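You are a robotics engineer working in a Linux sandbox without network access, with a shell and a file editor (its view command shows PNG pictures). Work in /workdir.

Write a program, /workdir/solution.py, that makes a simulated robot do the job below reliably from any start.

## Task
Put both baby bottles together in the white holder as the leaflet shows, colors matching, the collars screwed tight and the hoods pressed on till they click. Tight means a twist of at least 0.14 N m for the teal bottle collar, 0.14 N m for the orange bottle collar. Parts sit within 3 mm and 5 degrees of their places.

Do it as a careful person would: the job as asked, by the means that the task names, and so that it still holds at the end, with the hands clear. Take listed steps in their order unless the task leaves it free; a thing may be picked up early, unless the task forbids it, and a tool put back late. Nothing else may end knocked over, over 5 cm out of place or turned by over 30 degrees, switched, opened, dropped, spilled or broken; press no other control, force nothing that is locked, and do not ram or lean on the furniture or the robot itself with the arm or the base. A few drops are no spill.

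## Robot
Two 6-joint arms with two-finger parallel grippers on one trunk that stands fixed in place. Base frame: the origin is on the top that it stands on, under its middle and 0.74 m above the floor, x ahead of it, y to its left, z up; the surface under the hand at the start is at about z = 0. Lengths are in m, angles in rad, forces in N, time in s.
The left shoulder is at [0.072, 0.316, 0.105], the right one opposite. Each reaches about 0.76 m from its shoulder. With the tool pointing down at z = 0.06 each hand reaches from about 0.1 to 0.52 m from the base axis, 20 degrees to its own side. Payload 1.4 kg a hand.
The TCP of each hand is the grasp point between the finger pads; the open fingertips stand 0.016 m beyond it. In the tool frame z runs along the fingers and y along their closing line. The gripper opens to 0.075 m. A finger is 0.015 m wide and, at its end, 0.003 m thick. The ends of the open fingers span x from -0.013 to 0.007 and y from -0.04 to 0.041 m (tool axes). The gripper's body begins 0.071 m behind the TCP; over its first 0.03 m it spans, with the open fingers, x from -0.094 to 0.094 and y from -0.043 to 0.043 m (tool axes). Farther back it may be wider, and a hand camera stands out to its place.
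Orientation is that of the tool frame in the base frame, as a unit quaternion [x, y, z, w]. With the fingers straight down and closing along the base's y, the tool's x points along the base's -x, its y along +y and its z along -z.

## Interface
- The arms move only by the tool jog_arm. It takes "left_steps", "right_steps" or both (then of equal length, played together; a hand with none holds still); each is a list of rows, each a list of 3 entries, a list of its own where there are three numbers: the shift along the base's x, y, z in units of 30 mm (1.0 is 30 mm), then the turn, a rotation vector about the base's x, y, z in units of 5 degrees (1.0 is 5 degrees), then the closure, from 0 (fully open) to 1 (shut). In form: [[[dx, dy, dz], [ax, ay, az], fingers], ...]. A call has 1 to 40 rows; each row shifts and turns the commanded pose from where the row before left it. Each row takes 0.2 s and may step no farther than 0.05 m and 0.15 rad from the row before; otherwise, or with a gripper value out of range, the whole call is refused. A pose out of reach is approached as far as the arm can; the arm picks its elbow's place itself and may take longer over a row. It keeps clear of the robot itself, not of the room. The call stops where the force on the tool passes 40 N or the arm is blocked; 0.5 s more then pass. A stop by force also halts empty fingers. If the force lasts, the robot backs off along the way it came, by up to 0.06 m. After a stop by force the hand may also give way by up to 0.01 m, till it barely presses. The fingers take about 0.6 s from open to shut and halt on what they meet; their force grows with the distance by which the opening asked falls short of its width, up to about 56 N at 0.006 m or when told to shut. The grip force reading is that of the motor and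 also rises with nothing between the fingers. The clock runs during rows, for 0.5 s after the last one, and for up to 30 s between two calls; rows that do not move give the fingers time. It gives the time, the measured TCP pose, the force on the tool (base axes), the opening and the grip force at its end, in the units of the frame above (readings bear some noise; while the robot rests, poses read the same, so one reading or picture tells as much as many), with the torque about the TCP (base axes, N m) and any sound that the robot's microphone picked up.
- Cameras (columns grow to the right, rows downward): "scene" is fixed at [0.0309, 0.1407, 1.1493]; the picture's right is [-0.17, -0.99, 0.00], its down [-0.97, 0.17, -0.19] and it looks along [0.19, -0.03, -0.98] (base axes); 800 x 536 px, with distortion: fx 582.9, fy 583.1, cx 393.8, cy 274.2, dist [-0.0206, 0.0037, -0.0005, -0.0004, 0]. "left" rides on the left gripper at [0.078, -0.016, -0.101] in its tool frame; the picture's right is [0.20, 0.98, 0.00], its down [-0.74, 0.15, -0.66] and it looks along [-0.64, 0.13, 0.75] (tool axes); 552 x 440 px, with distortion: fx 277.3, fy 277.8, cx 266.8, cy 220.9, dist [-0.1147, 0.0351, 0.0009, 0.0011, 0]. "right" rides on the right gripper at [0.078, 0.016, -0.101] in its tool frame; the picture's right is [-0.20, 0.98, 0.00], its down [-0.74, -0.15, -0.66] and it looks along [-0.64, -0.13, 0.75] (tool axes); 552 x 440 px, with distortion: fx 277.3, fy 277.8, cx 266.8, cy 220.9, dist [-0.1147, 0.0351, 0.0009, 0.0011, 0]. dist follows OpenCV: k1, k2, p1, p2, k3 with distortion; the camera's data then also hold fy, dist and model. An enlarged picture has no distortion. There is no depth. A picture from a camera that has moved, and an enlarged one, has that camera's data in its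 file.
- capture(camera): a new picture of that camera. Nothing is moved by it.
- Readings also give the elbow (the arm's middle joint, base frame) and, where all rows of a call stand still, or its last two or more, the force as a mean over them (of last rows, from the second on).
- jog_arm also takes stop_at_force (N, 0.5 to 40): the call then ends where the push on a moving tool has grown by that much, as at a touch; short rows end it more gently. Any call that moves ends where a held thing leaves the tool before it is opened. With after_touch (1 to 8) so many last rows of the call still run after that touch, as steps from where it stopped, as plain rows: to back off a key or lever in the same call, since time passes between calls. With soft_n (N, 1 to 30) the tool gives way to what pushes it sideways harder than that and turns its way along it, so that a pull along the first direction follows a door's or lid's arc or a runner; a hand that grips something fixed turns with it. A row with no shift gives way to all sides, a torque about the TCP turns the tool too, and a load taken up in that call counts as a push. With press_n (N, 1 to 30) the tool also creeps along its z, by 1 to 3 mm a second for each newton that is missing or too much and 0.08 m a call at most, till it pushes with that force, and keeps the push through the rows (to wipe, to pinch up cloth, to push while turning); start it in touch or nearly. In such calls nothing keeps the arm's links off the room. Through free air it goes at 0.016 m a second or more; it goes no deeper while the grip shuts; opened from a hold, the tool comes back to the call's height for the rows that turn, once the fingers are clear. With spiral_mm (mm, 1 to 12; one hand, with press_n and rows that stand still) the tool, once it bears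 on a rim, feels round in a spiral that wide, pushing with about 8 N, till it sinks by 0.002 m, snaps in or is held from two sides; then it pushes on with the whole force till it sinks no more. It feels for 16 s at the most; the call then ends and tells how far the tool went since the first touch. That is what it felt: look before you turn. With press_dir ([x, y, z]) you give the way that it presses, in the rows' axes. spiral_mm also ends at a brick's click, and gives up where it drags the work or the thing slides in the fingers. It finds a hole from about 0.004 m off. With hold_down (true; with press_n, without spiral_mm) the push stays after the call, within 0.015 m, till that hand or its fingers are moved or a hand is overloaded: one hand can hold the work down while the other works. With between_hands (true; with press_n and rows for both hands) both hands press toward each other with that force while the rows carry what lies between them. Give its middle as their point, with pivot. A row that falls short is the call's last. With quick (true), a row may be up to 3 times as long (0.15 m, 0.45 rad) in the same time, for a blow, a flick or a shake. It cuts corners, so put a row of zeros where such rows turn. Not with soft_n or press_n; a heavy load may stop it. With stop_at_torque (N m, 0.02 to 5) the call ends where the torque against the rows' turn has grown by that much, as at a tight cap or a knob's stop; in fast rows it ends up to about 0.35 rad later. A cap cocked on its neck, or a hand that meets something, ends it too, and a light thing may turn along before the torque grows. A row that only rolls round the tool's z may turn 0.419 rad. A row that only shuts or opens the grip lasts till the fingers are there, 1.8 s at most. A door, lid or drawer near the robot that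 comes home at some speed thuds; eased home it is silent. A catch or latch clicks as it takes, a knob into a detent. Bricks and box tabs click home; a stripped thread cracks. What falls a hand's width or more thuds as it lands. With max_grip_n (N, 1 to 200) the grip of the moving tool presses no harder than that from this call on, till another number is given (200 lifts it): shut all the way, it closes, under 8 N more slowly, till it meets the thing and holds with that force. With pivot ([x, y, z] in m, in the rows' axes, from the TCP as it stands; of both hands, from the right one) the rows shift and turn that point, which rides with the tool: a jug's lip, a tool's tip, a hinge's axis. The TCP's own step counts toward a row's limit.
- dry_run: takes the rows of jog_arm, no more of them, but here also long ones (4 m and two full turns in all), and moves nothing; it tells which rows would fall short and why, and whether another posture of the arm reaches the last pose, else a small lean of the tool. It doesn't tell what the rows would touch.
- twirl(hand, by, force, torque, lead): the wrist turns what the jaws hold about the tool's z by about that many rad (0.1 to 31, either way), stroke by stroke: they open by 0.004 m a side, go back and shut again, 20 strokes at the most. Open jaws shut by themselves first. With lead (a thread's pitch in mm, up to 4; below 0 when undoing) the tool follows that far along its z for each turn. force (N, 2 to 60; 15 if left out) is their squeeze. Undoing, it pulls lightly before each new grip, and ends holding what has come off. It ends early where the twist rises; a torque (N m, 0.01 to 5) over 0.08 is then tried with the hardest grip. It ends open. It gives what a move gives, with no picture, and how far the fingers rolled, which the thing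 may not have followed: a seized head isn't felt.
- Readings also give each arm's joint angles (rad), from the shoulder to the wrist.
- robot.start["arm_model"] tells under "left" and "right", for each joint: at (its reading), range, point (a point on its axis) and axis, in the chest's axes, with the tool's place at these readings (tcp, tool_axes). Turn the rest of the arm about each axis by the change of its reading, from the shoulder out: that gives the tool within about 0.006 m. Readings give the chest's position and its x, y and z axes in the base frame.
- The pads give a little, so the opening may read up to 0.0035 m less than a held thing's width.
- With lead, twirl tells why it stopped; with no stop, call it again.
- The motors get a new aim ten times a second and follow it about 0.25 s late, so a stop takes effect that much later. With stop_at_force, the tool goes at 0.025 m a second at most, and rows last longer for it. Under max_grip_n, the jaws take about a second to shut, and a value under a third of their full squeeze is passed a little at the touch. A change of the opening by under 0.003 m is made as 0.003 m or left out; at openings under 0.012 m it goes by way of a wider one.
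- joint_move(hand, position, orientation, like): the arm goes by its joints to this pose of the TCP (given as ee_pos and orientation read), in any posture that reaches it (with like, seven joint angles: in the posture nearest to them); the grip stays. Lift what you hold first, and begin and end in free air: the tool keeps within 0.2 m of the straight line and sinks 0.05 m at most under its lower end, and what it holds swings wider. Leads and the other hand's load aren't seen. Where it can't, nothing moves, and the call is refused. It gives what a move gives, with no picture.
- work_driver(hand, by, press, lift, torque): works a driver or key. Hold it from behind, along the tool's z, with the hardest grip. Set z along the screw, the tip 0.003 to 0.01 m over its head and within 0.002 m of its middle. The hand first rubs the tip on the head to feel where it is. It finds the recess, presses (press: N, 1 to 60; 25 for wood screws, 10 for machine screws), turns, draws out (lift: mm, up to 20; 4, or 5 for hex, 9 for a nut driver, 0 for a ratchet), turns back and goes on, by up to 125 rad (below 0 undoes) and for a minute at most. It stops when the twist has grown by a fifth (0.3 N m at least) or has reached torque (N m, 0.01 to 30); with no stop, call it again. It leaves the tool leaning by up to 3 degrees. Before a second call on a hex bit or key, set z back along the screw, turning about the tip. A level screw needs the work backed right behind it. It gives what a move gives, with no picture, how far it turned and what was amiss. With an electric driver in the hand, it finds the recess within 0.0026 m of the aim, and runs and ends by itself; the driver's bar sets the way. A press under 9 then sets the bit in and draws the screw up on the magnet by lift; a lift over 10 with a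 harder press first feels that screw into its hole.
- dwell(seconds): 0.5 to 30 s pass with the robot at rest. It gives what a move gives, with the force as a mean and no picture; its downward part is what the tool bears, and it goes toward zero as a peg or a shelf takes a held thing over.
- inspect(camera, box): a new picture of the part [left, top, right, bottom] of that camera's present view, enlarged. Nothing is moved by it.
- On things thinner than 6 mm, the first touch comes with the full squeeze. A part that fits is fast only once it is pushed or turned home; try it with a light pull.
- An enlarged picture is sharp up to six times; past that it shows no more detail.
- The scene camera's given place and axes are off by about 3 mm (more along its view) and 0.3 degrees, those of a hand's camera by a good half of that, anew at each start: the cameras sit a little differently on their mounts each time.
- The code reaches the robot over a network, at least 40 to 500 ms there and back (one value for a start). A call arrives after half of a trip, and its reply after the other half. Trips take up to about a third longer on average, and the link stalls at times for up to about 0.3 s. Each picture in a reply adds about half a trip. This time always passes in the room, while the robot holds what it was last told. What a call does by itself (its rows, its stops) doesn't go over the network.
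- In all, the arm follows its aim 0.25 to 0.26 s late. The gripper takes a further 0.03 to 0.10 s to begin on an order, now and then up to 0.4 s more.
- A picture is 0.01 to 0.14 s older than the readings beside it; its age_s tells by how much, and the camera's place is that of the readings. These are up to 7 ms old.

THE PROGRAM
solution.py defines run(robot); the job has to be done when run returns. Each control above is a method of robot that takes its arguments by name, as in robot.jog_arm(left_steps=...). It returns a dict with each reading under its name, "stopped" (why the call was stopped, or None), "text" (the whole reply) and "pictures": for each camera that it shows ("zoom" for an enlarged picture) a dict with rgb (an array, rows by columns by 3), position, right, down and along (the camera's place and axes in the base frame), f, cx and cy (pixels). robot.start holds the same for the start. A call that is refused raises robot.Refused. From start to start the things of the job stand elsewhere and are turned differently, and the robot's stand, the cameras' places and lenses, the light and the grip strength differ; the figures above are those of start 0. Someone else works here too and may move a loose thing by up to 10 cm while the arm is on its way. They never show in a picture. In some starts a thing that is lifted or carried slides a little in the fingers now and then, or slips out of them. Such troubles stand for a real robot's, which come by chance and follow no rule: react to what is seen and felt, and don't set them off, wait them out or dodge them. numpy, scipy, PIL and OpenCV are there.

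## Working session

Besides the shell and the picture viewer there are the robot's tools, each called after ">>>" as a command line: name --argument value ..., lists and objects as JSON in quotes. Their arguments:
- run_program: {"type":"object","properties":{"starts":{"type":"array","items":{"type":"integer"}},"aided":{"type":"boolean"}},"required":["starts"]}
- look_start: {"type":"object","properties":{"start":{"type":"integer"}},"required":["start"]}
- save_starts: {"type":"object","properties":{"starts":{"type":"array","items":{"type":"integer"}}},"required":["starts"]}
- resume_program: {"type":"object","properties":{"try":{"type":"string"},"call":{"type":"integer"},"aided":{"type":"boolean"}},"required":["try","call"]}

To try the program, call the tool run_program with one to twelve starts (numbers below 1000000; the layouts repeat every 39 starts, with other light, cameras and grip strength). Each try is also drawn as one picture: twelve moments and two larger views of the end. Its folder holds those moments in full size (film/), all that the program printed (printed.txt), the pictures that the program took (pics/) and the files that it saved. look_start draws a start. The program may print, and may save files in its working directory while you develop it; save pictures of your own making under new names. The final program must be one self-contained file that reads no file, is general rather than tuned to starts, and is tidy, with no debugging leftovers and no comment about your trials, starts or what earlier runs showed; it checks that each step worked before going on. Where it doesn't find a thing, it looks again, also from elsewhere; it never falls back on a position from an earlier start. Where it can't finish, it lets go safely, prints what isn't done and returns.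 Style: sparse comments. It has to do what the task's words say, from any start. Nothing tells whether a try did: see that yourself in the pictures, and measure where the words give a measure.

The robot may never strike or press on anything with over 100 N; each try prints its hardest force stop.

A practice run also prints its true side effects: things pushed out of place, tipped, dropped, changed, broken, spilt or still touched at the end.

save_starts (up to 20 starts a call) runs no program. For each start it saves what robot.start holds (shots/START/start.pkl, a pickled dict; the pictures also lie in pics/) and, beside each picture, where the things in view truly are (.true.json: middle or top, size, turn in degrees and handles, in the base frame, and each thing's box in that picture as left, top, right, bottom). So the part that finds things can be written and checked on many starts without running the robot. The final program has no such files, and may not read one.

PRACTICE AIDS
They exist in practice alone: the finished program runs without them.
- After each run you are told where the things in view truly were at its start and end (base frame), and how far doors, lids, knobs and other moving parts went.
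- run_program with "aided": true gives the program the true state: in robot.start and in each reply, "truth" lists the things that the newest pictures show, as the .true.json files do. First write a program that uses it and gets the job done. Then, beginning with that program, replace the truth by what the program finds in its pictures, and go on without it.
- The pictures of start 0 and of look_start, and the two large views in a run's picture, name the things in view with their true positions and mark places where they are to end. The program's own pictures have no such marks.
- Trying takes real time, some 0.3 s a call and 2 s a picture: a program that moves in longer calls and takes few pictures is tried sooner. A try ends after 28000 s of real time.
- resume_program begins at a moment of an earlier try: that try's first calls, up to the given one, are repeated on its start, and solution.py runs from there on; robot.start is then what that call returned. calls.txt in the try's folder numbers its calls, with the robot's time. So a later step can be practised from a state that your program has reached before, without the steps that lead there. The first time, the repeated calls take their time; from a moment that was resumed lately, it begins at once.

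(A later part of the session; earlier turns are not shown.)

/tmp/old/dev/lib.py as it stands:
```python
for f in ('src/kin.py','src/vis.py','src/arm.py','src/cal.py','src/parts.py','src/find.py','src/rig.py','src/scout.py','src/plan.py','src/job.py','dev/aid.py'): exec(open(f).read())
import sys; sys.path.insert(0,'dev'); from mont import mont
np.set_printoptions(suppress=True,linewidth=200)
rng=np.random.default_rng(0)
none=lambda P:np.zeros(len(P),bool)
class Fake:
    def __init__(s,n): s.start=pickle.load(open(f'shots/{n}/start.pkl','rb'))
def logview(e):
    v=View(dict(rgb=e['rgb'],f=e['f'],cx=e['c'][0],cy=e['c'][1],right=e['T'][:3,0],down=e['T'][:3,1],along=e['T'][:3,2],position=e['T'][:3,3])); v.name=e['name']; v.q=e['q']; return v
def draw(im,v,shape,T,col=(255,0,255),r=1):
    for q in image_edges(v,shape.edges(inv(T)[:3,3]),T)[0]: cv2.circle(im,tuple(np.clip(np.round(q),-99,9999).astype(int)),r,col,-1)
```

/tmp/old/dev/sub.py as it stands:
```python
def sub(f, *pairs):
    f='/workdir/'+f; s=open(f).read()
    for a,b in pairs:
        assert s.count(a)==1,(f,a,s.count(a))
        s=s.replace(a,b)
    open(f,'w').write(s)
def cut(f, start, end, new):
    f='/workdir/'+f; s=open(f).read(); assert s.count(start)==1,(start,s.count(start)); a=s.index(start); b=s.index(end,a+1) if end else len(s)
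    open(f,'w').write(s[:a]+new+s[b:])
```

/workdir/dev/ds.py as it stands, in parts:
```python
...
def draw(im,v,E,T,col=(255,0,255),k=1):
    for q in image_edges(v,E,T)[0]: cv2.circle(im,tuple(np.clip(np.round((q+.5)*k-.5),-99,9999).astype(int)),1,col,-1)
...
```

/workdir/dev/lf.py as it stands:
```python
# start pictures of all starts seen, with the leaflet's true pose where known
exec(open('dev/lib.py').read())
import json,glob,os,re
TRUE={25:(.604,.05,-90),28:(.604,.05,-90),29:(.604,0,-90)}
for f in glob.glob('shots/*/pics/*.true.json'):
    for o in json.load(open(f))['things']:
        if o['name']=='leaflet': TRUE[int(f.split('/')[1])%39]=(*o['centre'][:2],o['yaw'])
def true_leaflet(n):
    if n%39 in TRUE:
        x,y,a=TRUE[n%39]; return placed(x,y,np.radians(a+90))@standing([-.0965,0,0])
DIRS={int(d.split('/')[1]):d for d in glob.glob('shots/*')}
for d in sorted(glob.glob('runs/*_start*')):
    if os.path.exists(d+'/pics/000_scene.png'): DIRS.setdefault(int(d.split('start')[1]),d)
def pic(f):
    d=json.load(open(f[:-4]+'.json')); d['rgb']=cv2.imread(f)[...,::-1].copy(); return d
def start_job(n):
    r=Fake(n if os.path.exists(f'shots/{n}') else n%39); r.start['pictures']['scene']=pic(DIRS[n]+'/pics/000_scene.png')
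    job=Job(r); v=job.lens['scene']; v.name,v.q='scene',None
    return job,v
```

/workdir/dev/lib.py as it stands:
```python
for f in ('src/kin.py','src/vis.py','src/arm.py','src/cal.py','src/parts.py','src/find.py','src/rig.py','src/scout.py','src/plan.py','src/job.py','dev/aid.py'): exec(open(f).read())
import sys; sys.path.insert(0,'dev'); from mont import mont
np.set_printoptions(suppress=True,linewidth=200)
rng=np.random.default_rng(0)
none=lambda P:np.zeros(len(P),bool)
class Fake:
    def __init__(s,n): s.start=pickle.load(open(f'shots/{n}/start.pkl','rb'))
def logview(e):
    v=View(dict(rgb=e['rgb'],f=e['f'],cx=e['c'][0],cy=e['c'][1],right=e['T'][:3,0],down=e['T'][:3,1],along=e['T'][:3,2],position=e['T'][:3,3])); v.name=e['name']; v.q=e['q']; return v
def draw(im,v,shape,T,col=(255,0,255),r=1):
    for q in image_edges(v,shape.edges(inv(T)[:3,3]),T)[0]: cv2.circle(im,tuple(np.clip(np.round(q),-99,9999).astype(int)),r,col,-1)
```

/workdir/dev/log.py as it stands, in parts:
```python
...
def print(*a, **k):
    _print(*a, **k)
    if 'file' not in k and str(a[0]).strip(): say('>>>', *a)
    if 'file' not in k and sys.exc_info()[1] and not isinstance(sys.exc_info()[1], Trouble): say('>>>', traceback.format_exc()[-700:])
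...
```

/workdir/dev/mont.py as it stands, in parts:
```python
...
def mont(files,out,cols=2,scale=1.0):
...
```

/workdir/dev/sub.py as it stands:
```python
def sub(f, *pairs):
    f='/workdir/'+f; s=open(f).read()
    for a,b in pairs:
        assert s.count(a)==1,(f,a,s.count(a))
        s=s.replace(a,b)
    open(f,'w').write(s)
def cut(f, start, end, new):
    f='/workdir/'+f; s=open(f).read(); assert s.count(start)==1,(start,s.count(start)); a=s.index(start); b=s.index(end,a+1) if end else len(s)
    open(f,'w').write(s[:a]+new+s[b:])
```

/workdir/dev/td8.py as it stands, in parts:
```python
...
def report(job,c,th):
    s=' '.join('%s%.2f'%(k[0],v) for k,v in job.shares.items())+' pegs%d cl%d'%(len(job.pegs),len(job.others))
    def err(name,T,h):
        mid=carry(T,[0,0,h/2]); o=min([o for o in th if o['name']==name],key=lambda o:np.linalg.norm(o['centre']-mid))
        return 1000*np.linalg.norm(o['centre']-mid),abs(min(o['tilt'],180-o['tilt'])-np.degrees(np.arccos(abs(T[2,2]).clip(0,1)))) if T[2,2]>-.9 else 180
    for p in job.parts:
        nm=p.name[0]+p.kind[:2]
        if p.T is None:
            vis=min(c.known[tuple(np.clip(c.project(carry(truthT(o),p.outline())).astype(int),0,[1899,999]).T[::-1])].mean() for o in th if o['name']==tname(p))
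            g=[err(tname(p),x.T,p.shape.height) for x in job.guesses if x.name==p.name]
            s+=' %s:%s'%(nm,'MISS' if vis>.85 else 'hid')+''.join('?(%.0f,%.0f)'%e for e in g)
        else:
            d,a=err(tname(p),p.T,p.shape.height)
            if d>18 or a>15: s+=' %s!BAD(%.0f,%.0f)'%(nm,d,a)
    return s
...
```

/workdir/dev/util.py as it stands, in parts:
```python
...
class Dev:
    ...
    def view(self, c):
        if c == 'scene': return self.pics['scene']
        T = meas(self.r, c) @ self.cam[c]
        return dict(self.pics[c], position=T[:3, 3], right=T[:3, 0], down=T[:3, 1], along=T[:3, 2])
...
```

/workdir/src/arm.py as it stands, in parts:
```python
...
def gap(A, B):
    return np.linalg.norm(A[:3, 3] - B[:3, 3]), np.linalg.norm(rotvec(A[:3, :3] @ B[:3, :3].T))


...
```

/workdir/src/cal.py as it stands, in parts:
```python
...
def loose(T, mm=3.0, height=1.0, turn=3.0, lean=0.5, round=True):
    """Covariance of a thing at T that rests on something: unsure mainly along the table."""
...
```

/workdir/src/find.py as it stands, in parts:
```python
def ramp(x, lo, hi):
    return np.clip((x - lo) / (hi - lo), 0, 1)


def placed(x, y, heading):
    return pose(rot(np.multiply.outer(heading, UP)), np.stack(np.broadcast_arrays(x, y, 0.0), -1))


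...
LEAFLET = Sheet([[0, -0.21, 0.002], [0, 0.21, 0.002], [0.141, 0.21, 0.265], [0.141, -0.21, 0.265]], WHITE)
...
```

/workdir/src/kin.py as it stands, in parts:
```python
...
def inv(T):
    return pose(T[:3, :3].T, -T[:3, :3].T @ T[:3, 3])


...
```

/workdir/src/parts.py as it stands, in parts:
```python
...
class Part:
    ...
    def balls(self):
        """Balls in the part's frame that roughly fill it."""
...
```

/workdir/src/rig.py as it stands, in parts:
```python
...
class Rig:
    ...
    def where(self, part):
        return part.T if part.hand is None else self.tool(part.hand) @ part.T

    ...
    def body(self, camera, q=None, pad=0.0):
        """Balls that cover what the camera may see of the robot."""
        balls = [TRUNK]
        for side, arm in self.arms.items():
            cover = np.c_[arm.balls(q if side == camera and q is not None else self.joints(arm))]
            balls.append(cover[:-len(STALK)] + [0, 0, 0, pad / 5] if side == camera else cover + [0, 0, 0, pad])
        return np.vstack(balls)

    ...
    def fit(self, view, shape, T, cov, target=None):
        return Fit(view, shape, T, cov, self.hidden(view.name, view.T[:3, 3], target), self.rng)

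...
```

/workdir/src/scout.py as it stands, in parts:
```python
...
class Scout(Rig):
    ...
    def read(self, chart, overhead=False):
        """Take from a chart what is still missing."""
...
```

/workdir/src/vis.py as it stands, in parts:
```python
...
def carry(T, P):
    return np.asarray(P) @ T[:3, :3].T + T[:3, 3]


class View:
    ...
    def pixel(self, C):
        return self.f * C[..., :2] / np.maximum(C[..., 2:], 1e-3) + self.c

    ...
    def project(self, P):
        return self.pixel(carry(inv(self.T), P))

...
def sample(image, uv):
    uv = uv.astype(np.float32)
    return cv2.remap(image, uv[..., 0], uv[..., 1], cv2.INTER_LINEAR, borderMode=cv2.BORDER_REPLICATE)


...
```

View /tmp/m.png

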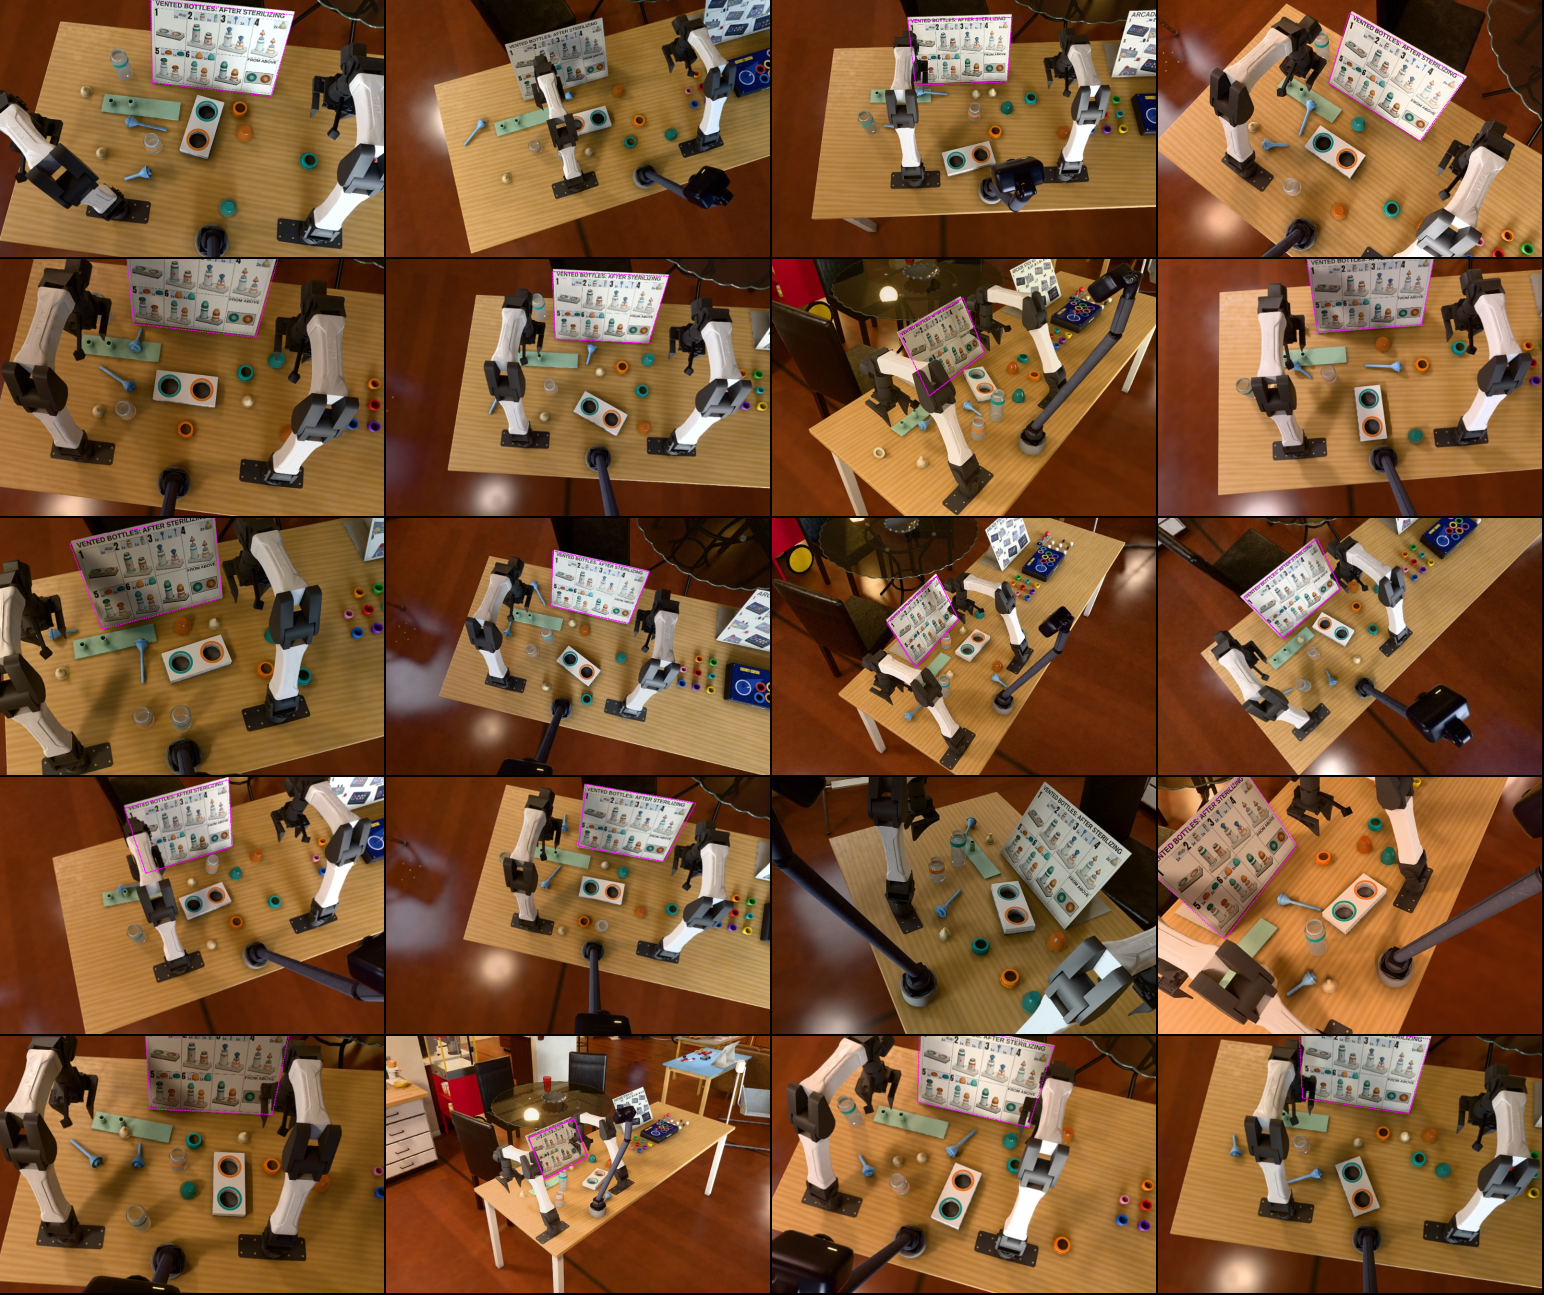

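```bash
cd /workdir && cat > dev/lf2.py <<'E'
exec(open('dev/lf.py').read())
def mask(view,balls):
    m = np.zeros((view.h, view.w), np.uint8); m[4:-4, 4:-4] = 1
    for centre, radius in zip(carry(inv(view.T), balls[:, :3]), balls[:, 3]):
        if centre[2] > radius:
            cv2.circle(m, np.round(view.pixel(centre)).astype(int).tolist(), int(view.f * radius / centre[2] * 1.05), 0, -1)
    return m
def printed(view):
    logs=view.logs(1); cold=logs[...,2]-logs[...,0]; light=logs[...,1]
    table=np.median(sample(cold,view.project(np.mgrid[0.1:0.5:0.02,-0.3:0.3:0.02,0:1].reshape(3,-1).T)[None]))
    grain=cv2.GaussianBlur(np.abs(light-cv2.GaussianBlur(light,(0,0),3)),(0,0),4)
    paper=cv2.morphologyEx(light,cv2.MORPH_CLOSE,np.ones((9,9)))
    return (ramp(cv2.GaussianBlur(cold,(0,0),2)-table,.25,.55)*ramp(paper,3.9,4.3)*(0.4+0.6*ramp(grain,.015,.05))).astype(np.float32)
def leaflets(job,view,sheet=LEAFLET):
    free=mask(view,job.body(view.name)).astype(np.float32); F=cv2.GaussianBlur((printed(view)-.3)*free,(0,0),3)
    T=placed(*np.mgrid[0.2:0.8:0.02,-1:1:0.02,-0.4:0.5:0.2].reshape(3,-1))
    u,v=np.mgrid[-1:11,-1:9].reshape(2,-1,1); a,b,_,d=sheet.corners
    P=a+(b-a)*(u+.5)/10+(d-a)*(v+.5)/8; inner=((u%11<10)&(v%9<8)).ravel()
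    score=sample(F,view.project(P@np.swapaxes(T[:,:3,:3],1,2)+T[:,None,:3,3]))@np.where(inner,1,-.7)/80
    out=[]
    for _ in range(4):
        i=np.argmax(score); s=score[i]; score[np.linalg.norm(T[:,:2,3]-T[i,:2,3],axis=1)<.06]=-9
        f=job.fit(view,sheet,inv(view.T)@T[i],loose(T[i],20,3,7,.5,False)); out.append((f.quality,f.seen,s,view.T@f.T,T[i]))
    return out
if 'lf2' in sys.argv[0]:
  ims=[]
  for n in [int(a) for a in sys.argv[1:]] or sorted(DIRS):
    job,v=start_job(n); T=true_leaflet(n); t0=time.time(); out=leaflets(job,v)
    e=lambda A:'%.0f,%.0f'%tuple(np.array(gap(A,T))*[1000,57]) if T is not None else '%.3f %.3f'%tuple(A[:2,3])
    print(n,' | '.join('q%.2f/%.2f s%.2f (%s)'%(q,seen,s,e(A)) for q,seen,s,A,B in out),'%.1fs'%(time.time()-t0),flush=True)
    if sys.argv[1:]:
        im=v.rgb.copy()
        for k,(q,seen,s,A,B) in enumerate(out): draw(im,v,LEAFLET,inv(v.T)@A,[(255,0,255),(0,255,0),(0,0,255),(255,255,0)][k])
        ims+=[im[...,::-1],cv2.cvtColor((printed(v)*255*mask(v,job.body('scene'))).astype(np.uint8),cv2.COLOR_GRAY2BGR)]
  if ims: mont(ims,'/tmp/m.png',4,.48)
E
python dev/lf2.py 140 96 98 113 114 130 106 1014 1015 1017
```

```text
140 q0.41/0.90 s0.24 (135,30) | q0.38/0.91 s0.24 (69,30) | q0.64/0.68 s0.23 (9,1) | q0.49/0.31 s0.23 (533,28) 0.4s
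96 q0.98/0.75 s0.55 (813,1) | q0.98/0.75 s0.51 (819,1) | q0.96/0.75 s0.46 (823,1) | q0.98/0.75 s0.45 (812,1) 0.3s
98 q0.71/0.76 s0.54 (47,0) | q0.86/0.64 s0.51 (21,0) | q0.71/0.75 s0.45 (49,0) | q0.86/0.64 s0.45 (22,0) 0.3s
113 q0.96/0.72 s0.61 (17,1) | q0.95/0.72 s0.58 (15,1) | q0.68/0.76 s0.51 (81,1) | q0.95/0.72 s0.50 (18,1) 0.3s
114 q0.98/0.95 s0.67 (10,1) | q0.98/0.95 s0.54 (10,1) | q0.98/0.95 s0.49 (10,1) | q0.98/0.95 s0.49 (10,1) 0.3s
130 q1.00/0.75 s0.53 (19,2) | q1.00/0.75 s0.46 (18,2) | q0.68/0.78 s0.43 (117,1) | q0.98/0.42 s0.41 (913,1) 0.3s
106 q0.98/0.70 s0.57 (15,1) | q0.98/0.70 s0.51 (14,1) | q0.63/0.79 s0.49 (140,1) | q0.98/0.70 s0.45 (15,1) 0.4s
1014 q1.00/1.00 s0.68 (0.487 0.195) | q1.00/1.00 s0.55 (0.487 0.195) | q1.00/1.00 s0.51 (0.487 0.195) | q1.00/1.00 s0.47 (0.487 0.195) 0.4s
1015 q0.85/0.86 s0.58 (24,1) | q0.85/0.87 s0.49 (25,1) | q0.84/0.85 s0.45 (15,2) | q0.85/0.86 s0.44 (24,1) 0.4s
1017 q0.91/1.00 s0.30 (889,1) | q0.69/1.00 s0.26 (835,1) | q0.91/1.00 s0.25 (890,1) | q0.60/0.85 s0.24 (800,14) 0.3s
```

View /tmp/m.png

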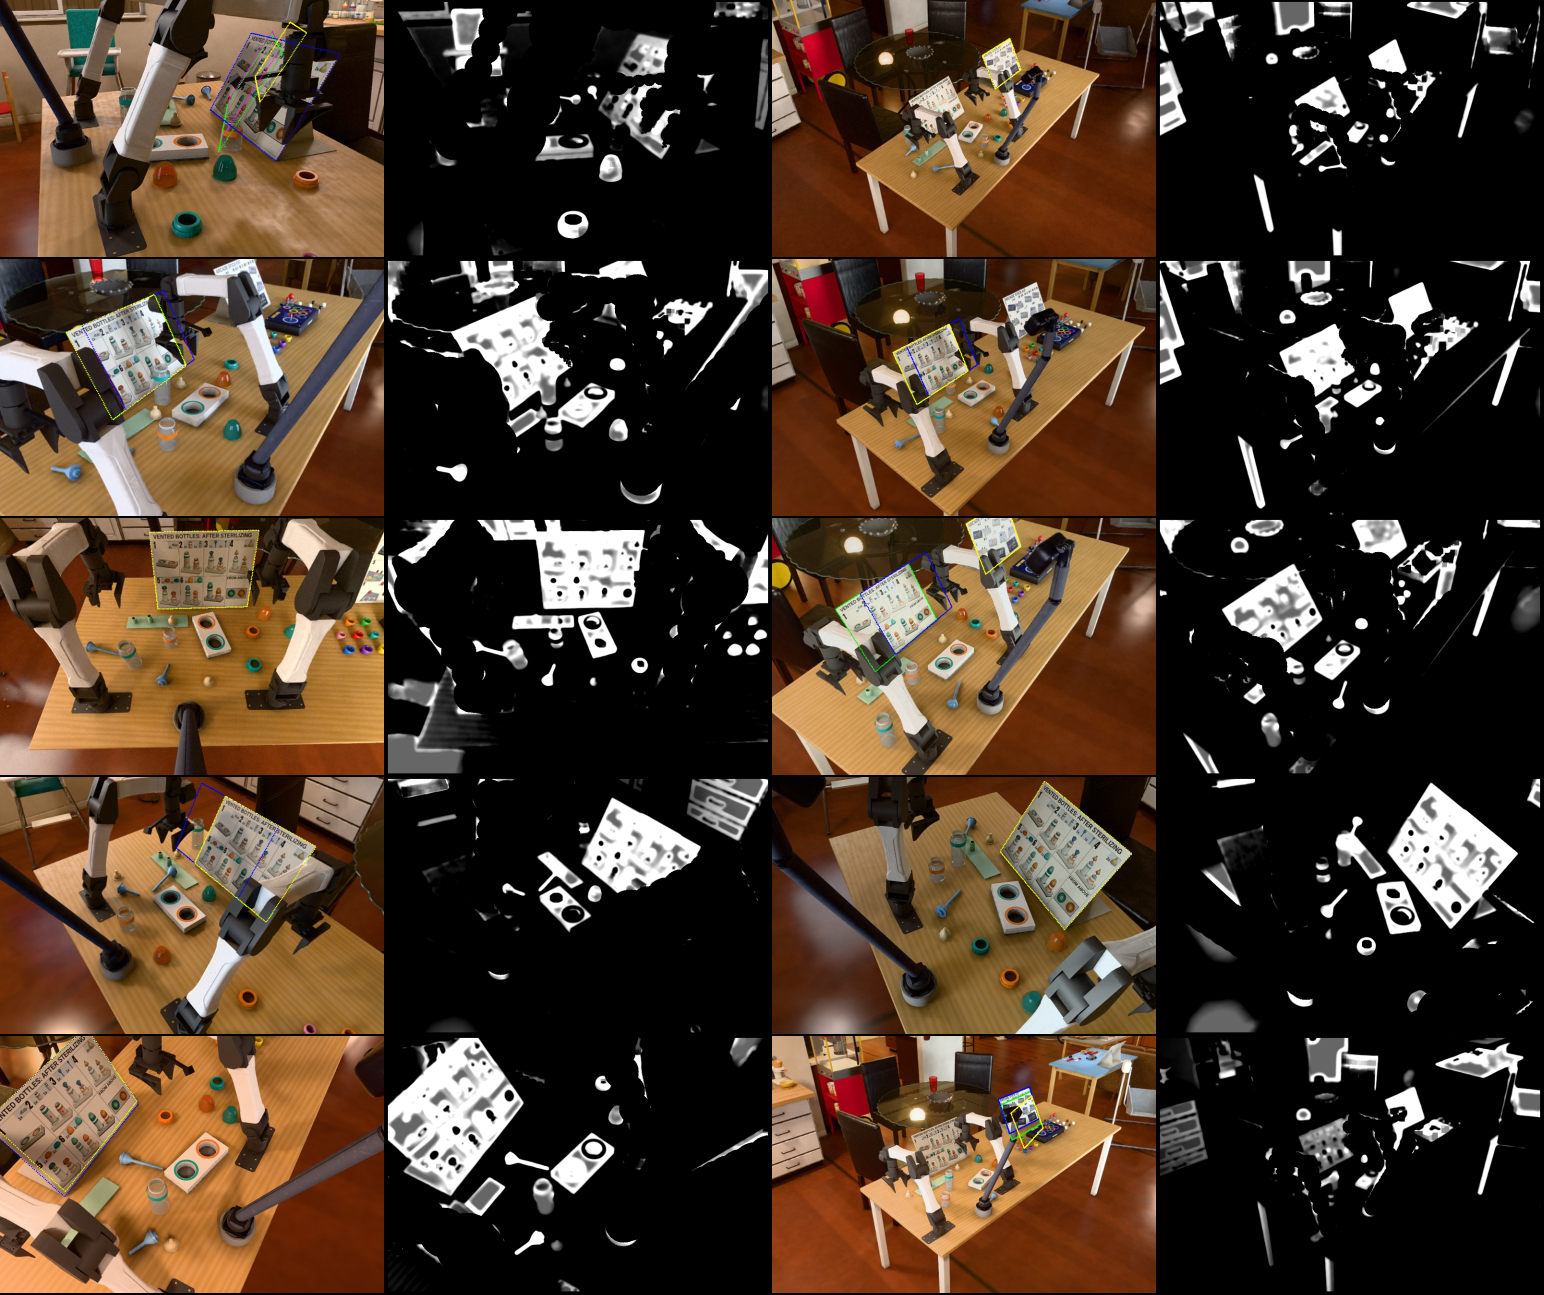

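```bash
cd /workdir && python - <<'E'
exec(open('dev/sub.py').read())
s=open('dev/lf2.py').read()
a=s.index('def printed'); b=s.index("if 'lf2'")
s=s[:a]+'''def printed(view):
    logs=view.logs(1); cold=logs[...,2]-logs[...,0]; light=logs[...,1]
    table=np.median(sample(cold,view.project(np.mgrid[0.1:0.5:0.02,-0.3:0.3:0.02,0:1].reshape(3,-1).T)[None]))
    grain=cv2.GaussianBlur(np.abs(light-cv2.GaussianBlur(light,(0,0),3)),(0,0),5)
    return (ramp(cv2.GaussianBlur(cold,(0,0),2)-table,.1,.35)*ramp(light,3.6,4.1)*(0.3+0.7*ramp(grain,.012,.035))).astype(np.float32)
def leaflets(job,view,sheet=LEAFLET):
    free=mask(view,job.body(view.name)).astype(np.float32); F=cv2.GaussianBlur((printed(view)-.3)*free,(0,0),3)
    T=placed(*np.mgrid[0.2:0.8:0.02,-1.1:1.1:0.025,-0.4:0.5:0.2].reshape(3,-1))
    u,v=np.mgrid[-1:11,-1:9].reshape(2,-1,1); a,b,_,d=sheet.corners
    P=a+(b-a)*(u+.5)/10+(d-a)*(v+.5)/8; inner=((u%11<10)&(v%9<8)).ravel()
    score=sample(F,view.project(P@np.swapaxes(T[:,:3,:3],1,2)+T[:,None,:3,3]))@np.where(inner,1,-.7)/80
    out=[]
    for _ in range(3):
        fits=[]; first=T[np.argmax(score),:2,3]; near=np.linalg.norm(T[:,:2,3]-first,axis=1)<.3
        for _ in range(4):
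            i=np.argmax(score-9*~near); s=score[i]; score[np.linalg.norm(T[:,:2,3]-T[i,:2,3],axis=1)<.03]=-9
            f=job.fit(view,sheet,inv(view.T)@T[i],loose(T[i],25,2,9,.3,False)); A=view.T@f.T
            uv=view.project(carry(A,P[inner]))[None]
            fits.append((f.quality,f.seen,sample(F,uv).mean(),A,T[i]))
        out.append(max(fits,key=lambda f:f[0]+f[2])); score[near]=-9
    return out
'''+s[b:]
s=s.replace("'%.0f,%.0f'%tuple(np.array(gap(A,T))*[1000,57]) if T is not None else","'%.0f,%.0f,%.0f %.0f'%(*(1000*(A-T)[:3,3]),57*gap(A,T)[1]) if T is not None else")
open('dev/lf2.py','w').write(s)
E
python dev/lf2.py > /tmp/o.txt; cut -c1-125 /tmp/o.txt
```

```text
0 q1.00/0.99 s0.67 (0.505 0.200) | q1.00/0.21 s0.32 (0.518 -0.695) | q0.28/1.00 s0.21 (0.387 0.395) 0.9s
1 q1.00/0.92 s0.65 (2,1,8 2) | q0.36/0.39 s0.16 (14,-292,-0 2) | q0.68/0.60 s0.28 (0,192,8 2) 0.8s
2 q1.00/0.49 s0.54 (2,-3,0 0) | q0.55/0.76 s0.17 (-133,223,2 2) | q0.44/0.38 s0.22 (243,18,-0 3) 0.7s
3 q0.87/0.84 s0.61 (-2,7,8 1) | q0.51/0.59 s0.40 (137,-271,-1 32) | q0.34/0.70 s0.18 (-146,251,2 3) 0.9s
4 q1.00/0.83 s0.64 (1,0,6 2) | q0.99/0.31 s0.23 (25,-925,0 1) | q0.46/0.77 s0.14 (-120,280,-0 1) 0.8s
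5 q0.98/0.76 s0.64 (1,3,6 2) | q0.54/0.39 s0.19 (13,292,-0 1) | q0.39/0.45 s0.07 (-100,-763,-0 51) 0.7s
6 q0.89/0.87 s0.66 (8,-2,9 2) | q1.00/0.26 s0.15 (13,-894,0 2) | q0.58/0.58 s0.20 (-281,-938,0 1) 0.8s
7 q0.83/0.85 s0.48 (0.508 0.330) | q0.50/0.61 s0.23 (0.518 0.630) | q0.42/0.86 s0.03 (0.185 0.318) 0.8s
8 q0.98/0.71 s0.60 (-1,2,4 2) | q0.44/0.32 s0.20 (84,-262,0 9) | q0.41/0.69 s0.07 (-132,316,1 0) 0.8s
9 q1.00/1.00 s0.68 (0.486 0.176) | q0.91/0.36 s0.47 (0.495 -0.689) | q0.58/0.62 s0.10 (0.186 0.368) 0.8s
10 q0.93/0.73 s0.56 (0.515 0.222) | q1.00/0.21 s0.30 (0.511 -0.694) | q0.39/0.87 s0.07 (0.213 0.374) 0.7s
11 q1.00/0.63 s0.55 (0.513 0.048) | q0.45/0.64 s0.09 (0.519 0.338) | q0.77/0.16 s0.08 (0.457 -0.815) 0.7s
12 q0.88/0.89 s0.50 (0.499 0.266) | q0.92/0.22 s0.30 (0.505 -0.603) | q0.60/0.71 s0.23 (0.372 0.564) 0.8s
13 q1.00/0.94 s0.65 (-3,1,5 2) | q0.55/0.54 s0.23 (3,-250,5 2) | q0.60/0.76 s0.25 (-6,193,7 1) 0.8s
14 q1.00/1.00 s0.68 (0.489 0.163) | q0.33/1.00 s0.47 (0.605 0.407) | q0.31/1.00 s0.34 (0.272 0.194) 0.8s
15 q0.97/0.84 s0.66 (5,3,11 2) | q0.50/0.39 s0.24 (97,-265,-0 12) | q0.45/0.75 s0.20 (-122,312,-0 0) 0.8s
16 q1.00/1.00 s0.64 (0.482 0.108) | q0.37/0.92 s0.36 (0.641 0.373) | q0.52/0.80 s0.28 (0.467 -0.079) 0.7s
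17 q0.97/0.53 s0.52 (0.501 0.110) | q0.59/0.42 s0.31 (0.727 -0.177) | q0.39/0.85 s0.05 (0.218 0.248) 0.8s
18 q0.99/0.94 s0.67 (4,7,8 2) | q1.00/0.20 s0.14 (4,-833,0 0) | q0.48/0.82 s0.35 (8,199,4 2) 0.8s
19 q1.00/0.98 s0.65 (0.510 0.300) | q0.50/0.65 s0.41 (0.650 0.570) | q0.00/0.00 s0.10 (0.380 -0.700) 0.6s
20 q0.83/0.62 s0.47 (-15,-1,7 1) | q0.38/0.39 s0.36 (150,-154,-0 40) | q0.48/0.76 s0.08 (-133,333,-0 1) 0.7s
21 q1.00/0.91 s0.66 (0.506 -0.194) | q0.54/0.63 s0.14 (0.512 0.098) | q0.33/0.98 s-0.06 (0.200 -0.175) 0.8s
22 q1.00/0.89 s0.50 (1,0,4 2) | q0.93/0.19 s0.25 (22,-938,0 3) | q0.00/0.00 s0.16 (295,-1089,-0 20) 0.5s
23 q1.00/1.00 s0.68 (-7,-1,7 2) | q1.00/0.24 s0.18 (25,-896,-0 3) | q0.35/0.80 s0.19 (6,289,1 1) 0.8s
24 q0.90/0.64 s0.56 (0.507 0.029) | q0.39/1.00 s0.25 (0.377 0.329) | q0.47/0.41 s0.26 (0.692 0.001) 0.8s
25 q1.00/1.00 s0.68 (-6,7,8 2) | q1.00/0.34 s0.23 (-10,-891,0 0) | q0.43/1.00 s0.40 (0,199,5 2) 0.8s
26 q1.00/0.90 s0.55 (0.511 0.197) | q1.00/0.29 s0.45 (0.510 -0.699) | q0.51/0.49 s0.11 (0.168 -0.543) 0.7s
27 q1.00/0.80 s0.62 (2,9,4 2) | q0.89/0.37 s0.32 (1,-889,0 1) | q0.00/0.00 s0.17 (-7,-1150,0 0) 0.6s
28 q1.00/1.00 s0.65 (4,-3,6 2) | q0.68/0.51 s0.14 (8,311,4 1) | q0.50/0.73 s-0.02 (-314,129,0 5) 0.7s
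29 q1.00/1.00 s0.66 (-5,5,12 2) | q1.00/0.37 s0.34 (1,-898,0 0) | q0.63/0.73 s0.08 (-286,121,1 3) 0.7s
30 q1.00/0.79 s0.65 (-3,5,2 1) | q0.91/0.20 s0.22 (-4,-737,0 0) | q0.39/0.55 s0.43 (143,-151,-1 40) 0.7s
31 q0.99/0.76 s0.61 (2,-1,9 2) | q0.42/0.43 s0.28 (123,-266,-0 18) | q0.51/0.98 s0.13 (-196,197,0 7) 0.8s
32 q1.00/0.68 s0.62 (11,-1,2 0) | q0.28/0.66 s0.48 (118,-193,-0 58) | q0.34/0.79 s0.15 (-126,309,-2 2) 0.6s
33 q0.91/0.89 s0.62 (-8,1,8 2) | q0.59/0.65 s0.29 (-102,255,4 3) | q0.35/0.53 s0.37 (183,-188,-0 43) 0.7s
34 q1.00/0.96 s0.68 (1,1,11 2) | q1.00/0.24 s0.18 (19,-874,0 2) | q0.46/0.73 s0.21 (-113,272,-0 0) 0.7s
35 q0.96/0.81 s0.34 (14,5,-1 1) | q0.42/0.37 s0.05 (-192,1296,1 34) | q0.43/0.87 s0.34 (171,325,1 57) 0.7s
36 q0.83/0.70 s0.62 (3,-4,2 1) | q1.00/0.23 s0.15 (17,-936,0 1) | q0.41/0.38 s0.31 (115,-242,-0 33) 0.7s
37 q1.00/0.79 s0.60 (-1,-1,8 1) | q0.49/0.28 s0.29 (32,-827,0 42) | q0.39/0.80 s0.17 (-138,287,-0 1) 0.8s
38 q1.00/1.00 s0.67 (-4,4,4 2) | q0.52/0.66 s0.24 (-11,258,5 1) | q0.44/0.76 s0.20 (4,-236,4 1) 0.8s
39 q1.00/1.00 s0.67 (0.503 0.201) | q0.46/0.76 s0.04 (0.381 0.517) | q0.44/0.84 s0.39 (0.606 -0.047) 0.8s
42 q0.96/0.88 s0.51 (6,4,7 2) | q0.42/1.00 s0.38 (130,267,0 68) | q1.00/0.12 s0.05 (23,-897,-0 3) 1.0s
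43 q1.00/0.85 s0.66 (3,0,5 2) | q0.90/0.37 s0.31 (13,-922,0 1) | q0.44/0.80 s0.16 (-114,284,1 2) 0.8s
50 q0.93/0.71 s0.58 (0.506 0.051) | q0.41/0.45 s0.30 (0.701 0.025) | q0.39/0.91 s0.05 (0.170 0.226) 0.7s
53 q0.90/1.00 s0.69 (0.497 0.165) | q0.83/0.63 s0.44 (0.510 -0.801) | q0.40/0.99 s0.33 (0.382 0.419) 0.8s
55 q1.00/0.92 s0.66 (0.486 0.102) | q0.33/0.53 s0.32 (0.667 0.350) | q0.55/0.74 s0.20 (0.486 -0.109) 0.7s
58 q1.00/0.69 s0.65 (0.509 0.305) | q0.48/0.31 s0.26 (0.770 0.433) | q0.50/0.52 s0.16 (0.628 0.525) 0.7s
64 q1.00/0.66 s0.60 (9,-9,1 0) | q0.41/1.00 s0.22 (-121,300,-0 1) | q0.74/0.26 s0.12 (-85,-680,0 3) 0.8s
70 q1.00/0.43 s0.43 (5,-1,-0 0) | q0.41/0.90 s0.11 (-139,226,1 2) | q0.37/0.32 s0.23 (154,-168,-0 29) 0.7s
74 q0.98/0.70 s0.54 (-12,-945,4 2) | q0.95/0.80 s0.31 (-6,-12,4 1) | q0.27/0.84 s0.43 (-425,1236,-0 10) 0.7s
78 q1.00/0.80 s0.62 (0.497 0.199) | q1.00/0.21 s0.17 (0.513 -0.697) | q0.00/0.00 s0.13 (0.620 -0.975) 0.5s
79 q0.98/0.78 s0.55 (0,-1,11 2) | q0.37/0.86 s0.08 (-315,62,-0 16) | q0.50/0.75 s0.25 (185,312,0 63) 0.7s
80 q0.94/0.48 s0.54 (10,-0,-0 0) | q0.30/0.42 s0.29 (267,-118,-0 37) | q0.66/0.44 s0.18 (14,253,-0 2) 0.7s
81 q0.85/0.80 s0.62 (-5,8,12 1) | q0.94/0.44 s0.49 (7,-903,1 1) | q0.39/0.83 s0.24 (-377,-847,-0 2) 0.7s
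83 q0.99/0.42 s0.46 (9,5,-0 1) | q0.45/0.80 s0.14 (-116,309,-3 1) | q0.42/0.37 s0.17 (229,-34,-0 7) 0.8s
84 q0.95/0.47 s0.56 (7,5,0 0) | q0.38/0.55 s0.46 (150,-114,-0 44) | q0.50/0.71 s0.11 (-112,315,0 7) 0.7s
85 q1.00/0.79 s0.52 (0.508 0.324) | q0.46/0.59 s0.20 (0.517 0.624) | q0.29/0.78 s0.08 (0.184 0.431) 0.7s
86 q1.00/0.50 s0.53 (2,6,1 0) | q0.69/0.47 s0.25 (4,218,0 0) | q0.35/1.00 s0.02 (-260,121,-0 3) 0.9s
87 q1.00/0.86 s0.65 (0.495 0.173) | q1.00/0.27 s0.17 (0.510 -0.697) | q0.48/0.61 s0.21 (0.514 0.429) 0.7s
88 q0.98/0.49 s0.37 (0.524 -0.722) | q0.86/0.83 s0.40 (0.513 0.218) | q0.48/0.79 s0.44 (0.758 0.072) 0.7s
89 q0.84/0.80 s0.64 (0.509 0.052) | q0.46/0.87 s0.22 (0.378 0.400) | q0.41/0.28 s0.24 (0.540 -0.699) 0.7s
90 q0.88/0.76 s0.54 (0.508 0.280) | q1.00/0.18 s0.22 (0.510 -0.675) | q0.39/0.34 s0.28 (0.712 0.053) 0.6s
91 q0.91/0.95 s0.67 (-1,1,9 2) | q0.46/0.67 s0.25 (-103,217,0 0) | q0.41/0.66 s0.34 (10,-189,2 1) 0.7s
94 q0.95/1.00 s0.67 (0.484 0.112) | q0.35/0.99 s0.28 (0.381 0.282) | q0.25/0.82 s0.36 (0.641 0.304) 0.8s
95 q0.99/0.73 s0.61 (0.499 0.109) | q0.41/0.41 s0.31 (0.660 0.370) | q0.43/0.69 s0.13 (0.223 0.225) 0.7s
96 q0.98/0.75 s0.53 (18,-815,1 1) | q0.85/0.64 s0.44 (20,19,1 1) | q0.51/1.00 s0.37 (169,-307,1 51) 0.7s
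97 q0.97/0.95 s0.66 (0.512 0.290) | q0.49/0.74 s0.36 (0.516 0.482) | q0.40/0.82 s0.08 (0.370 0.543) 0.8s
98 q0.85/0.63 s0.51 (-7,15,12 0) | q0.43/0.85 s0.47 (176,-285,-2 39) | q0.43/0.73 s0.19 (-245,144,-1 1) 0.7s
99 q1.00/1.00 s0.68 (0.519 -0.196) | q1.00/0.21 s0.10 (0.526 -1.099) | q0.34/0.71 s0.24 (0.668 0.068) 0.7s
100 q0.94/0.89 s0.53 (5,1,3 2) | q1.00/0.24 s0.43 (21,-933,-0 3) | q0.63/0.27 s0.17 (277,-1058,-0 4) 0.7s
101 q0.82/0.69 s0.56 (1,8,1 0) | q0.56/0.41 s0.22 (9,298,-0 0) | q0.42/0.44 s0.31 (192,-21,-0 6) 0.8s
102 q1.00/0.63 s0.55 (0.504 0.022) | q0.44/0.63 s0.09 (0.512 0.323) | q0.54/0.12 s0.09 (0.780 -0.117) 0.6s
103 q0.93/0.89 s0.65 (-2,-11,7 2) | q0.62/1.00 s0.20 (-131,300,4 1) | q0.79/0.35 s0.16 (336,-88,1 0) 0.8s
104 q0.96/0.90 s0.54 (0.510 0.196) | q0.68/0.30 s0.10 (0.215 -0.718) | q0.43/0.83 s0.03 (0.244 0.298) 0.7s
105 q0.94/0.60 s0.57 (-6,1,3 1) | q0.61/0.41 s0.31 (224,-277,0 74) | q0.34/0.84 s0.15 (-110,291,0 0) 0.7s
106 q0.98/0.70 s0.56 (2,-5,10 1) | q0.32/0.91 s0.42 (151,273,0 37) | q0.44/0.67 s0.12 (-259,-94,-1 0) 0.9s
107 q1.00/0.65 s0.56 (7,-9,6 0) | q0.61/0.34 s0.14 (10,283,-0 0) | q0.45/0.49 s0.18 (229,-276,0 47) 0.7s
108 q0.78/0.71 s0.52 (12,3,3 1) | q1.00/0.26 s0.19 (1,-899,-0 0) | q0.71/0.21 s0.16 (163,-881,-1 1) 0.6s
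109 q0.97/0.76 s0.62 (0,4,7 2) | q0.48/0.42 s0.27 (119,-257,0 18) | q0.53/0.80 s0.09 (-97,322,3 2) 0.8s
110 q1.00/0.69 s0.66 (2,6,-3 0) | q0.71/0.32 s0.19 (357,-81,0 1) | q0.37/0.80 s0.13 (-146,317,0 1) 0.7s
111 q0.89/0.89 s0.61 (-2,-0,-2 1) | q0.50/0.59 s0.21 (-7,253,2 1) | q0.60/0.40 s0.21 (12,-253,-2 1) 0.7s
112 q0.85/0.92 s0.66 (0,-2,7 2) | q0.44/0.73 s0.26 (-115,261,-1 1) | q1.00/0.13 s0.06 (20,-871,-0 2) 0.8s
113 q0.95/0.72 s0.60 (-2,7,6 1) | q0.71/0.89 s0.49 (10,-939,1 2) | q0.43/0.76 s0.31 (-222,106,1 4) 0.8s
114 q0.98/0.95 s0.66 (4,-0,8 1) | q0.60/0.63 s0.44 (246,37,-1 0) | q0.32/0.74 s0.49 (190,-151,-0 36) 0.7s
115 q1.00/0.86 s0.65 (3,-3,5 1) | q1.00/0.28 s0.21 (12,-902,-0 1) | q0.00/0.00 s0.14 (75,-1200,-0 11) 0.6s
116 q1.00/0.83 s0.63 (-0,-3,3 2) | q1.00/0.22 s0.18 (33,-868,0 1) | q0.41/0.46 s0.33 (84,-169,-0 13) 0.7s
117 q1.00/0.81 s0.64 (0.500 0.192) | q0.54/0.66 s0.43 (0.512 0.386) | q0.96/0.22 s0.17 (0.516 -0.706) 0.7s
118 q0.99/0.74 s0.61 (3,4,6 2) | q1.00/0.24 s0.14 (10,-931,-0 1) | q0.44/0.52 s0.32 (148,269,-0 40) 0.7s
119 q0.99/0.46 s0.49 (3,-2,-1 0) | q0.48/1.00 s-0.04 (-285,91,1 4) | q0.46/0.37 s0.13 (131,-270,-0 21) 0.8s
120 q0.97/0.82 s0.39 (-7,-10,2 1) | q0.28/0.78 s0.39 (-326,1288,1 8) | q0.89/0.29 s0.25 (7,-902,0 0) 0.8s
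121 q0.99/0.57 s0.57 (-0,0,4 1) | q0.45/0.42 s0.24 (228,126,-0 7) | q0.64/0.43 s0.27 (-3,194,-0 0) 0.7s
122 q0.96/0.50 s0.56 (6,1,-0 0) | q0.42/0.43 s0.31 (215,-25,-0 6) | q0.46/0.44 s0.15 (10,290,-0 1) 0.7s
123 q0.87/0.63 s0.56 (1,-0,5 1) | q1.00/0.30 s0.21 (0,-886,0 2) | q0.33/0.56 s0.34 (96,192,0 31) 0.7s
124 q1.00/0.83 s0.51 (0.511 0.329) | q0.49/0.67 s0.23 (0.523 0.646) | q0.25/0.68 s0.18 (0.273 0.507) 0.8s
125 q1.00/0.49 s0.52 (6,2,-0 0) | q0.54/0.55 s0.31 (9,193,-1 1) | q0.22/0.88 s0.18 (-217,222,0 34) 0.8s
126 q1.00/1.00 s0.68 (0.496 0.184) | q1.00/0.45 s0.46 (0.504 -0.680) | q0.54/0.71 s0.09 (0.210 0.320) 0.8s
127 q0.82/0.84 s0.54 (0.512 0.216) | q0.40/0.42 s0.34 (0.588 -0.685) | q0.36/0.94 s0.29 (0.320 0.574) 0.7s
128 q1.00/0.61 s0.53 (0.516 0.051) | q0.48/0.60 s0.21 (0.521 0.306) | q1.00/0.14 s0.11 (0.518 -0.847) 0.6s
129 q1.00/0.55 s0.46 (0.508 0.275) | q0.65/0.09 s0.20 (0.510 -0.610) | q0.00/0.00 s0.16 (0.500 -0.975) 0.4s
130 q1.00/0.75 s0.53 (-13,7,7 1) | q0.99/0.42 s0.47 (17,-911,1 1) | q0.29/1.00 s0.43 (108,-250,-1 40) 0.7s
131 q1.00/1.00 s0.68 (0.498 0.166) | q0.44/0.42 s0.45 (0.505 -0.665) | q0.42/0.98 s0.30 (0.385 0.410) 0.8s
132 q1.00/0.90 s0.66 (-3,4,8 2) | q0.39/0.58 s0.40 (82,-206,-0 31) | q0.44/0.71 s0.17 (-131,309,-0 0) 0.8s
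133 q1.00/0.92 s0.66 (0.482 0.106) | q0.47/0.73 s0.43 (0.503 0.298) | q0.47/0.53 s0.21 (0.646 0.303) 0.8s
134 q0.98/0.75 s0.60 (0.497 0.108) | q0.39/0.41 s0.30 (0.649 0.369) | q0.44/0.72 s0.11 (0.223 0.226) 0.8s
135 q0.93/0.78 s0.61 (-1,-3,7 2) | q0.28/0.89 s0.45 (121,-278,-0 42) | q0.40/0.78 s0.15 (-134,273,0 1) 0.8s
136 q1.00/0.93 s0.66 (0.511 0.294) | q0.57/0.53 s0.34 (0.700 0.602) | q0.43/0.97 s-0.08 (0.202 0.531) 0.8s
137 q0.81/0.88 s0.50 (-2,0,6 1) | q0.31/0.87 s0.32 (142,208,-0 53) | q0.32/0.85 s-0.03 (-295,73,1 7) 0.8s
138 q1.00/1.00 s0.69 (0.513 -0.194) | q0.94/0.34 s0.26 (0.515 -1.094) | q0.43/0.83 s0.09 (0.427 0.089) 0.8s
139 q0.80/0.89 s0.53 (4,3,3 2) | q0.98/0.24 s0.32 (12,-931,-0 3) | q0.34/0.84 s0.32 (-82,310,-0 4) 0.8s
140 q0.59/0.68 s0.32 (6,-3,2 0) | q0.53/0.37 s0.43 (324,556,-1 48) | q0.27/0.75 s0.29 (-296,762,0 11) 0.8s
141 q0.88/0.76 s0.64 (0.504 0.040) | q1.00/0.27 s0.22 (0.510 -0.835) | q0.55/0.99 s0.25 (0.373 0.370) 0.7s
142 q1.00/0.99 s0.65 (-2,1,3 2) | q0.44/1.00 s0.07 (-261,203,-2 3) | q0.57/0.59 s0.40 (162,-261,0 72) 0.8s
143 q0.88/0.89 s0.52 (0.513 0.198) | q0.93/0.21 s0.17 (0.512 -0.709) | q0.50/0.81 s0.43 (0.659 -0.066) 0.7s
144 q0.89/0.61 s0.54 (6,6,5 1) | q0.42/0.59 s0.15 (-99,367,0 0) | q0.33/0.51 s0.39 (149,-155,-0 35) 0.7s
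145 q0.99/0.81 s0.58 (2,-4,13 2) | q0.43/0.92 s0.38 (134,322,0 50) | q0.54/0.71 s0.13 (-268,-24,-0 3) 0.7s
146 q0.93/0.70 s0.59 (7,-2,0 0) | q0.63/0.61 s0.11 (-124,309,1 1) | q1.00/0.16 s0.11 (7,-903,0 0) 0.7s
147 q1.00/1.00 s0.68 (-5,12,5 2) | q0.54/0.80 s0.35 (-2,203,5 2) | q0.55/0.24 s0.09 (-140,-807,-0 2) 0.7s
148 q0.79/0.76 s0.57 (10,-9,3 1) | q0.92/0.75 s0.58 (14,-854,2 3) | q0.53/0.95 s0.27 (158,-365,1 43) 0.7s
1000 q1.00/0.89 s0.65 (1,-3,5 2) | q0.38/0.47 s0.26 (212,93,-0 7) | q0.32/1.00 s0.07 (-193,189,-0 13) 0.9s
1001 q1.00/0.90 s0.56 (0.519 0.195) | q1.00/0.29 s0.39 (0.518 -0.702) | q0.39/1.00 s0.13 (0.437 0.585) 0.8s
1002 q0.94/0.79 s0.61 (4,3,9 1) | q0.84/0.42 s0.35 (7,-900,-0 1) | q0.00/0.00 s0.16 (-7,-1175,0 0) 0.6s
1003 q1.00/1.00 s0.63 (-0,-3,7 2) | q0.53/0.73 s0.03 (-258,211,-0 3) | q0.47/0.55 s0.15 (5,287,3 1) 0.8s
1004 q1.00/0.63 s0.54 (6,4,0 0) | q0.63/0.39 s0.27 (7,196,-0 1) | q0.45/0.43 s0.19 (85,-184,-0 1) 0.7s
1005 q1.00/1.00 s0.66 (1,-1,3 2) | q0.55/0.78 s0.34 (1,191,7 1) | q1.00/0.11 s0.09 (-1,-893,0 1) 0.7s
1006 q0.98/0.73 s0.57 (7,5,8 1) | q0.90/0.47 s0.49 (26,-855,-1 4) | q0.33/1.00 s0.46 (152,-257,-0 30) 0.7s
1007 q1.00/0.68 s0.62 (-4,1,1 0) | q0.35/0.81 s0.15 (-111,218,1 13) | q0.33/0.52 s0.39 (139,-157,-0 39) 0.7s
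1008 q1.00/0.87 s0.64 (1,-4,3 2) | q0.63/0.75 s0.30 (-9,209,6 1) | q0.37/0.53 s0.37 (190,-188,-0 42) 0.7s
1009 q1.00/1.00 s0.65 (-3,-0,3 2) | q0.94/0.42 s0.35 (6,-869,-0 1) | q0.48/0.72 s0.15 (-121,275,1 1) 0.8s
1010 q0.99/0.86 s0.66 (7,-12,7 1) | q0.86/0.71 s0.62 (5,-954,2 2) | q0.43/0.82 s0.35 (-102,-694,0 0) 0.7s
1011 q0.98/0.99 s0.68 (3,9,5 1) | q1.00/0.18 s0.06 (26,-914,0 0) | q0.46/0.75 s0.17 (-109,292,0 0) 0.7s
1012 q1.00/0.75 s0.58 (2,-1,8 1) | q0.44/0.31 s0.37 (-73,-842,-0 32) | q0.57/0.66 s0.49 (142,-264,-0 70) 0.8s
1013 q1.00/1.00 s0.68 (-4,6,-0 2) | q0.42/0.73 s0.12 (-239,174,0 4) | q0.58/0.76 s0.32 (2,-181,5 1) 0.8s
1014 q0.97/1.00 s0.65 (0.505 0.207) | q0.55/0.74 s0.43 (0.622 0.506) | q0.71/0.60 s0.26 (0.481 -0.021) 0.9s
1015 q0.85/0.86 s0.61 (17,-15,-1 1) | q0.33/0.66 s0.40 (182,-219,-1 31) | q0.63/0.49 s0.29 (3,209,1 0) 1.0s
1016 q0.93/0.48 s0.52 (1,3,-2 0) | q0.41/0.73 s0.23 (-105,267,-0 9) | q0.40/0.39 s0.23 (226,19,-0 9) 0.8s
1017 q0.93/0.68 s0.53 (31,6,5 0) | q0.92/1.00 s0.51 (45,-906,4 1) | q0.40/0.92 s0.39 (210,-263,-0 43) 0.8s
1018 q0.85/0.55 s0.58 (-1,-3,-2 0) | q0.52/0.70 s0.21 (-123,266,2 1) | q0.40/0.39 s0.30 (210,-11,-0 6) 0.8s
1019 q0.98/0.50 s0.58 (5,-3,-1 0) | q0.38/0.47 s0.31 (192,-183,-0 45) | q0.47/0.46 s0.15 (8,286,-0 1) 0.7s
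```

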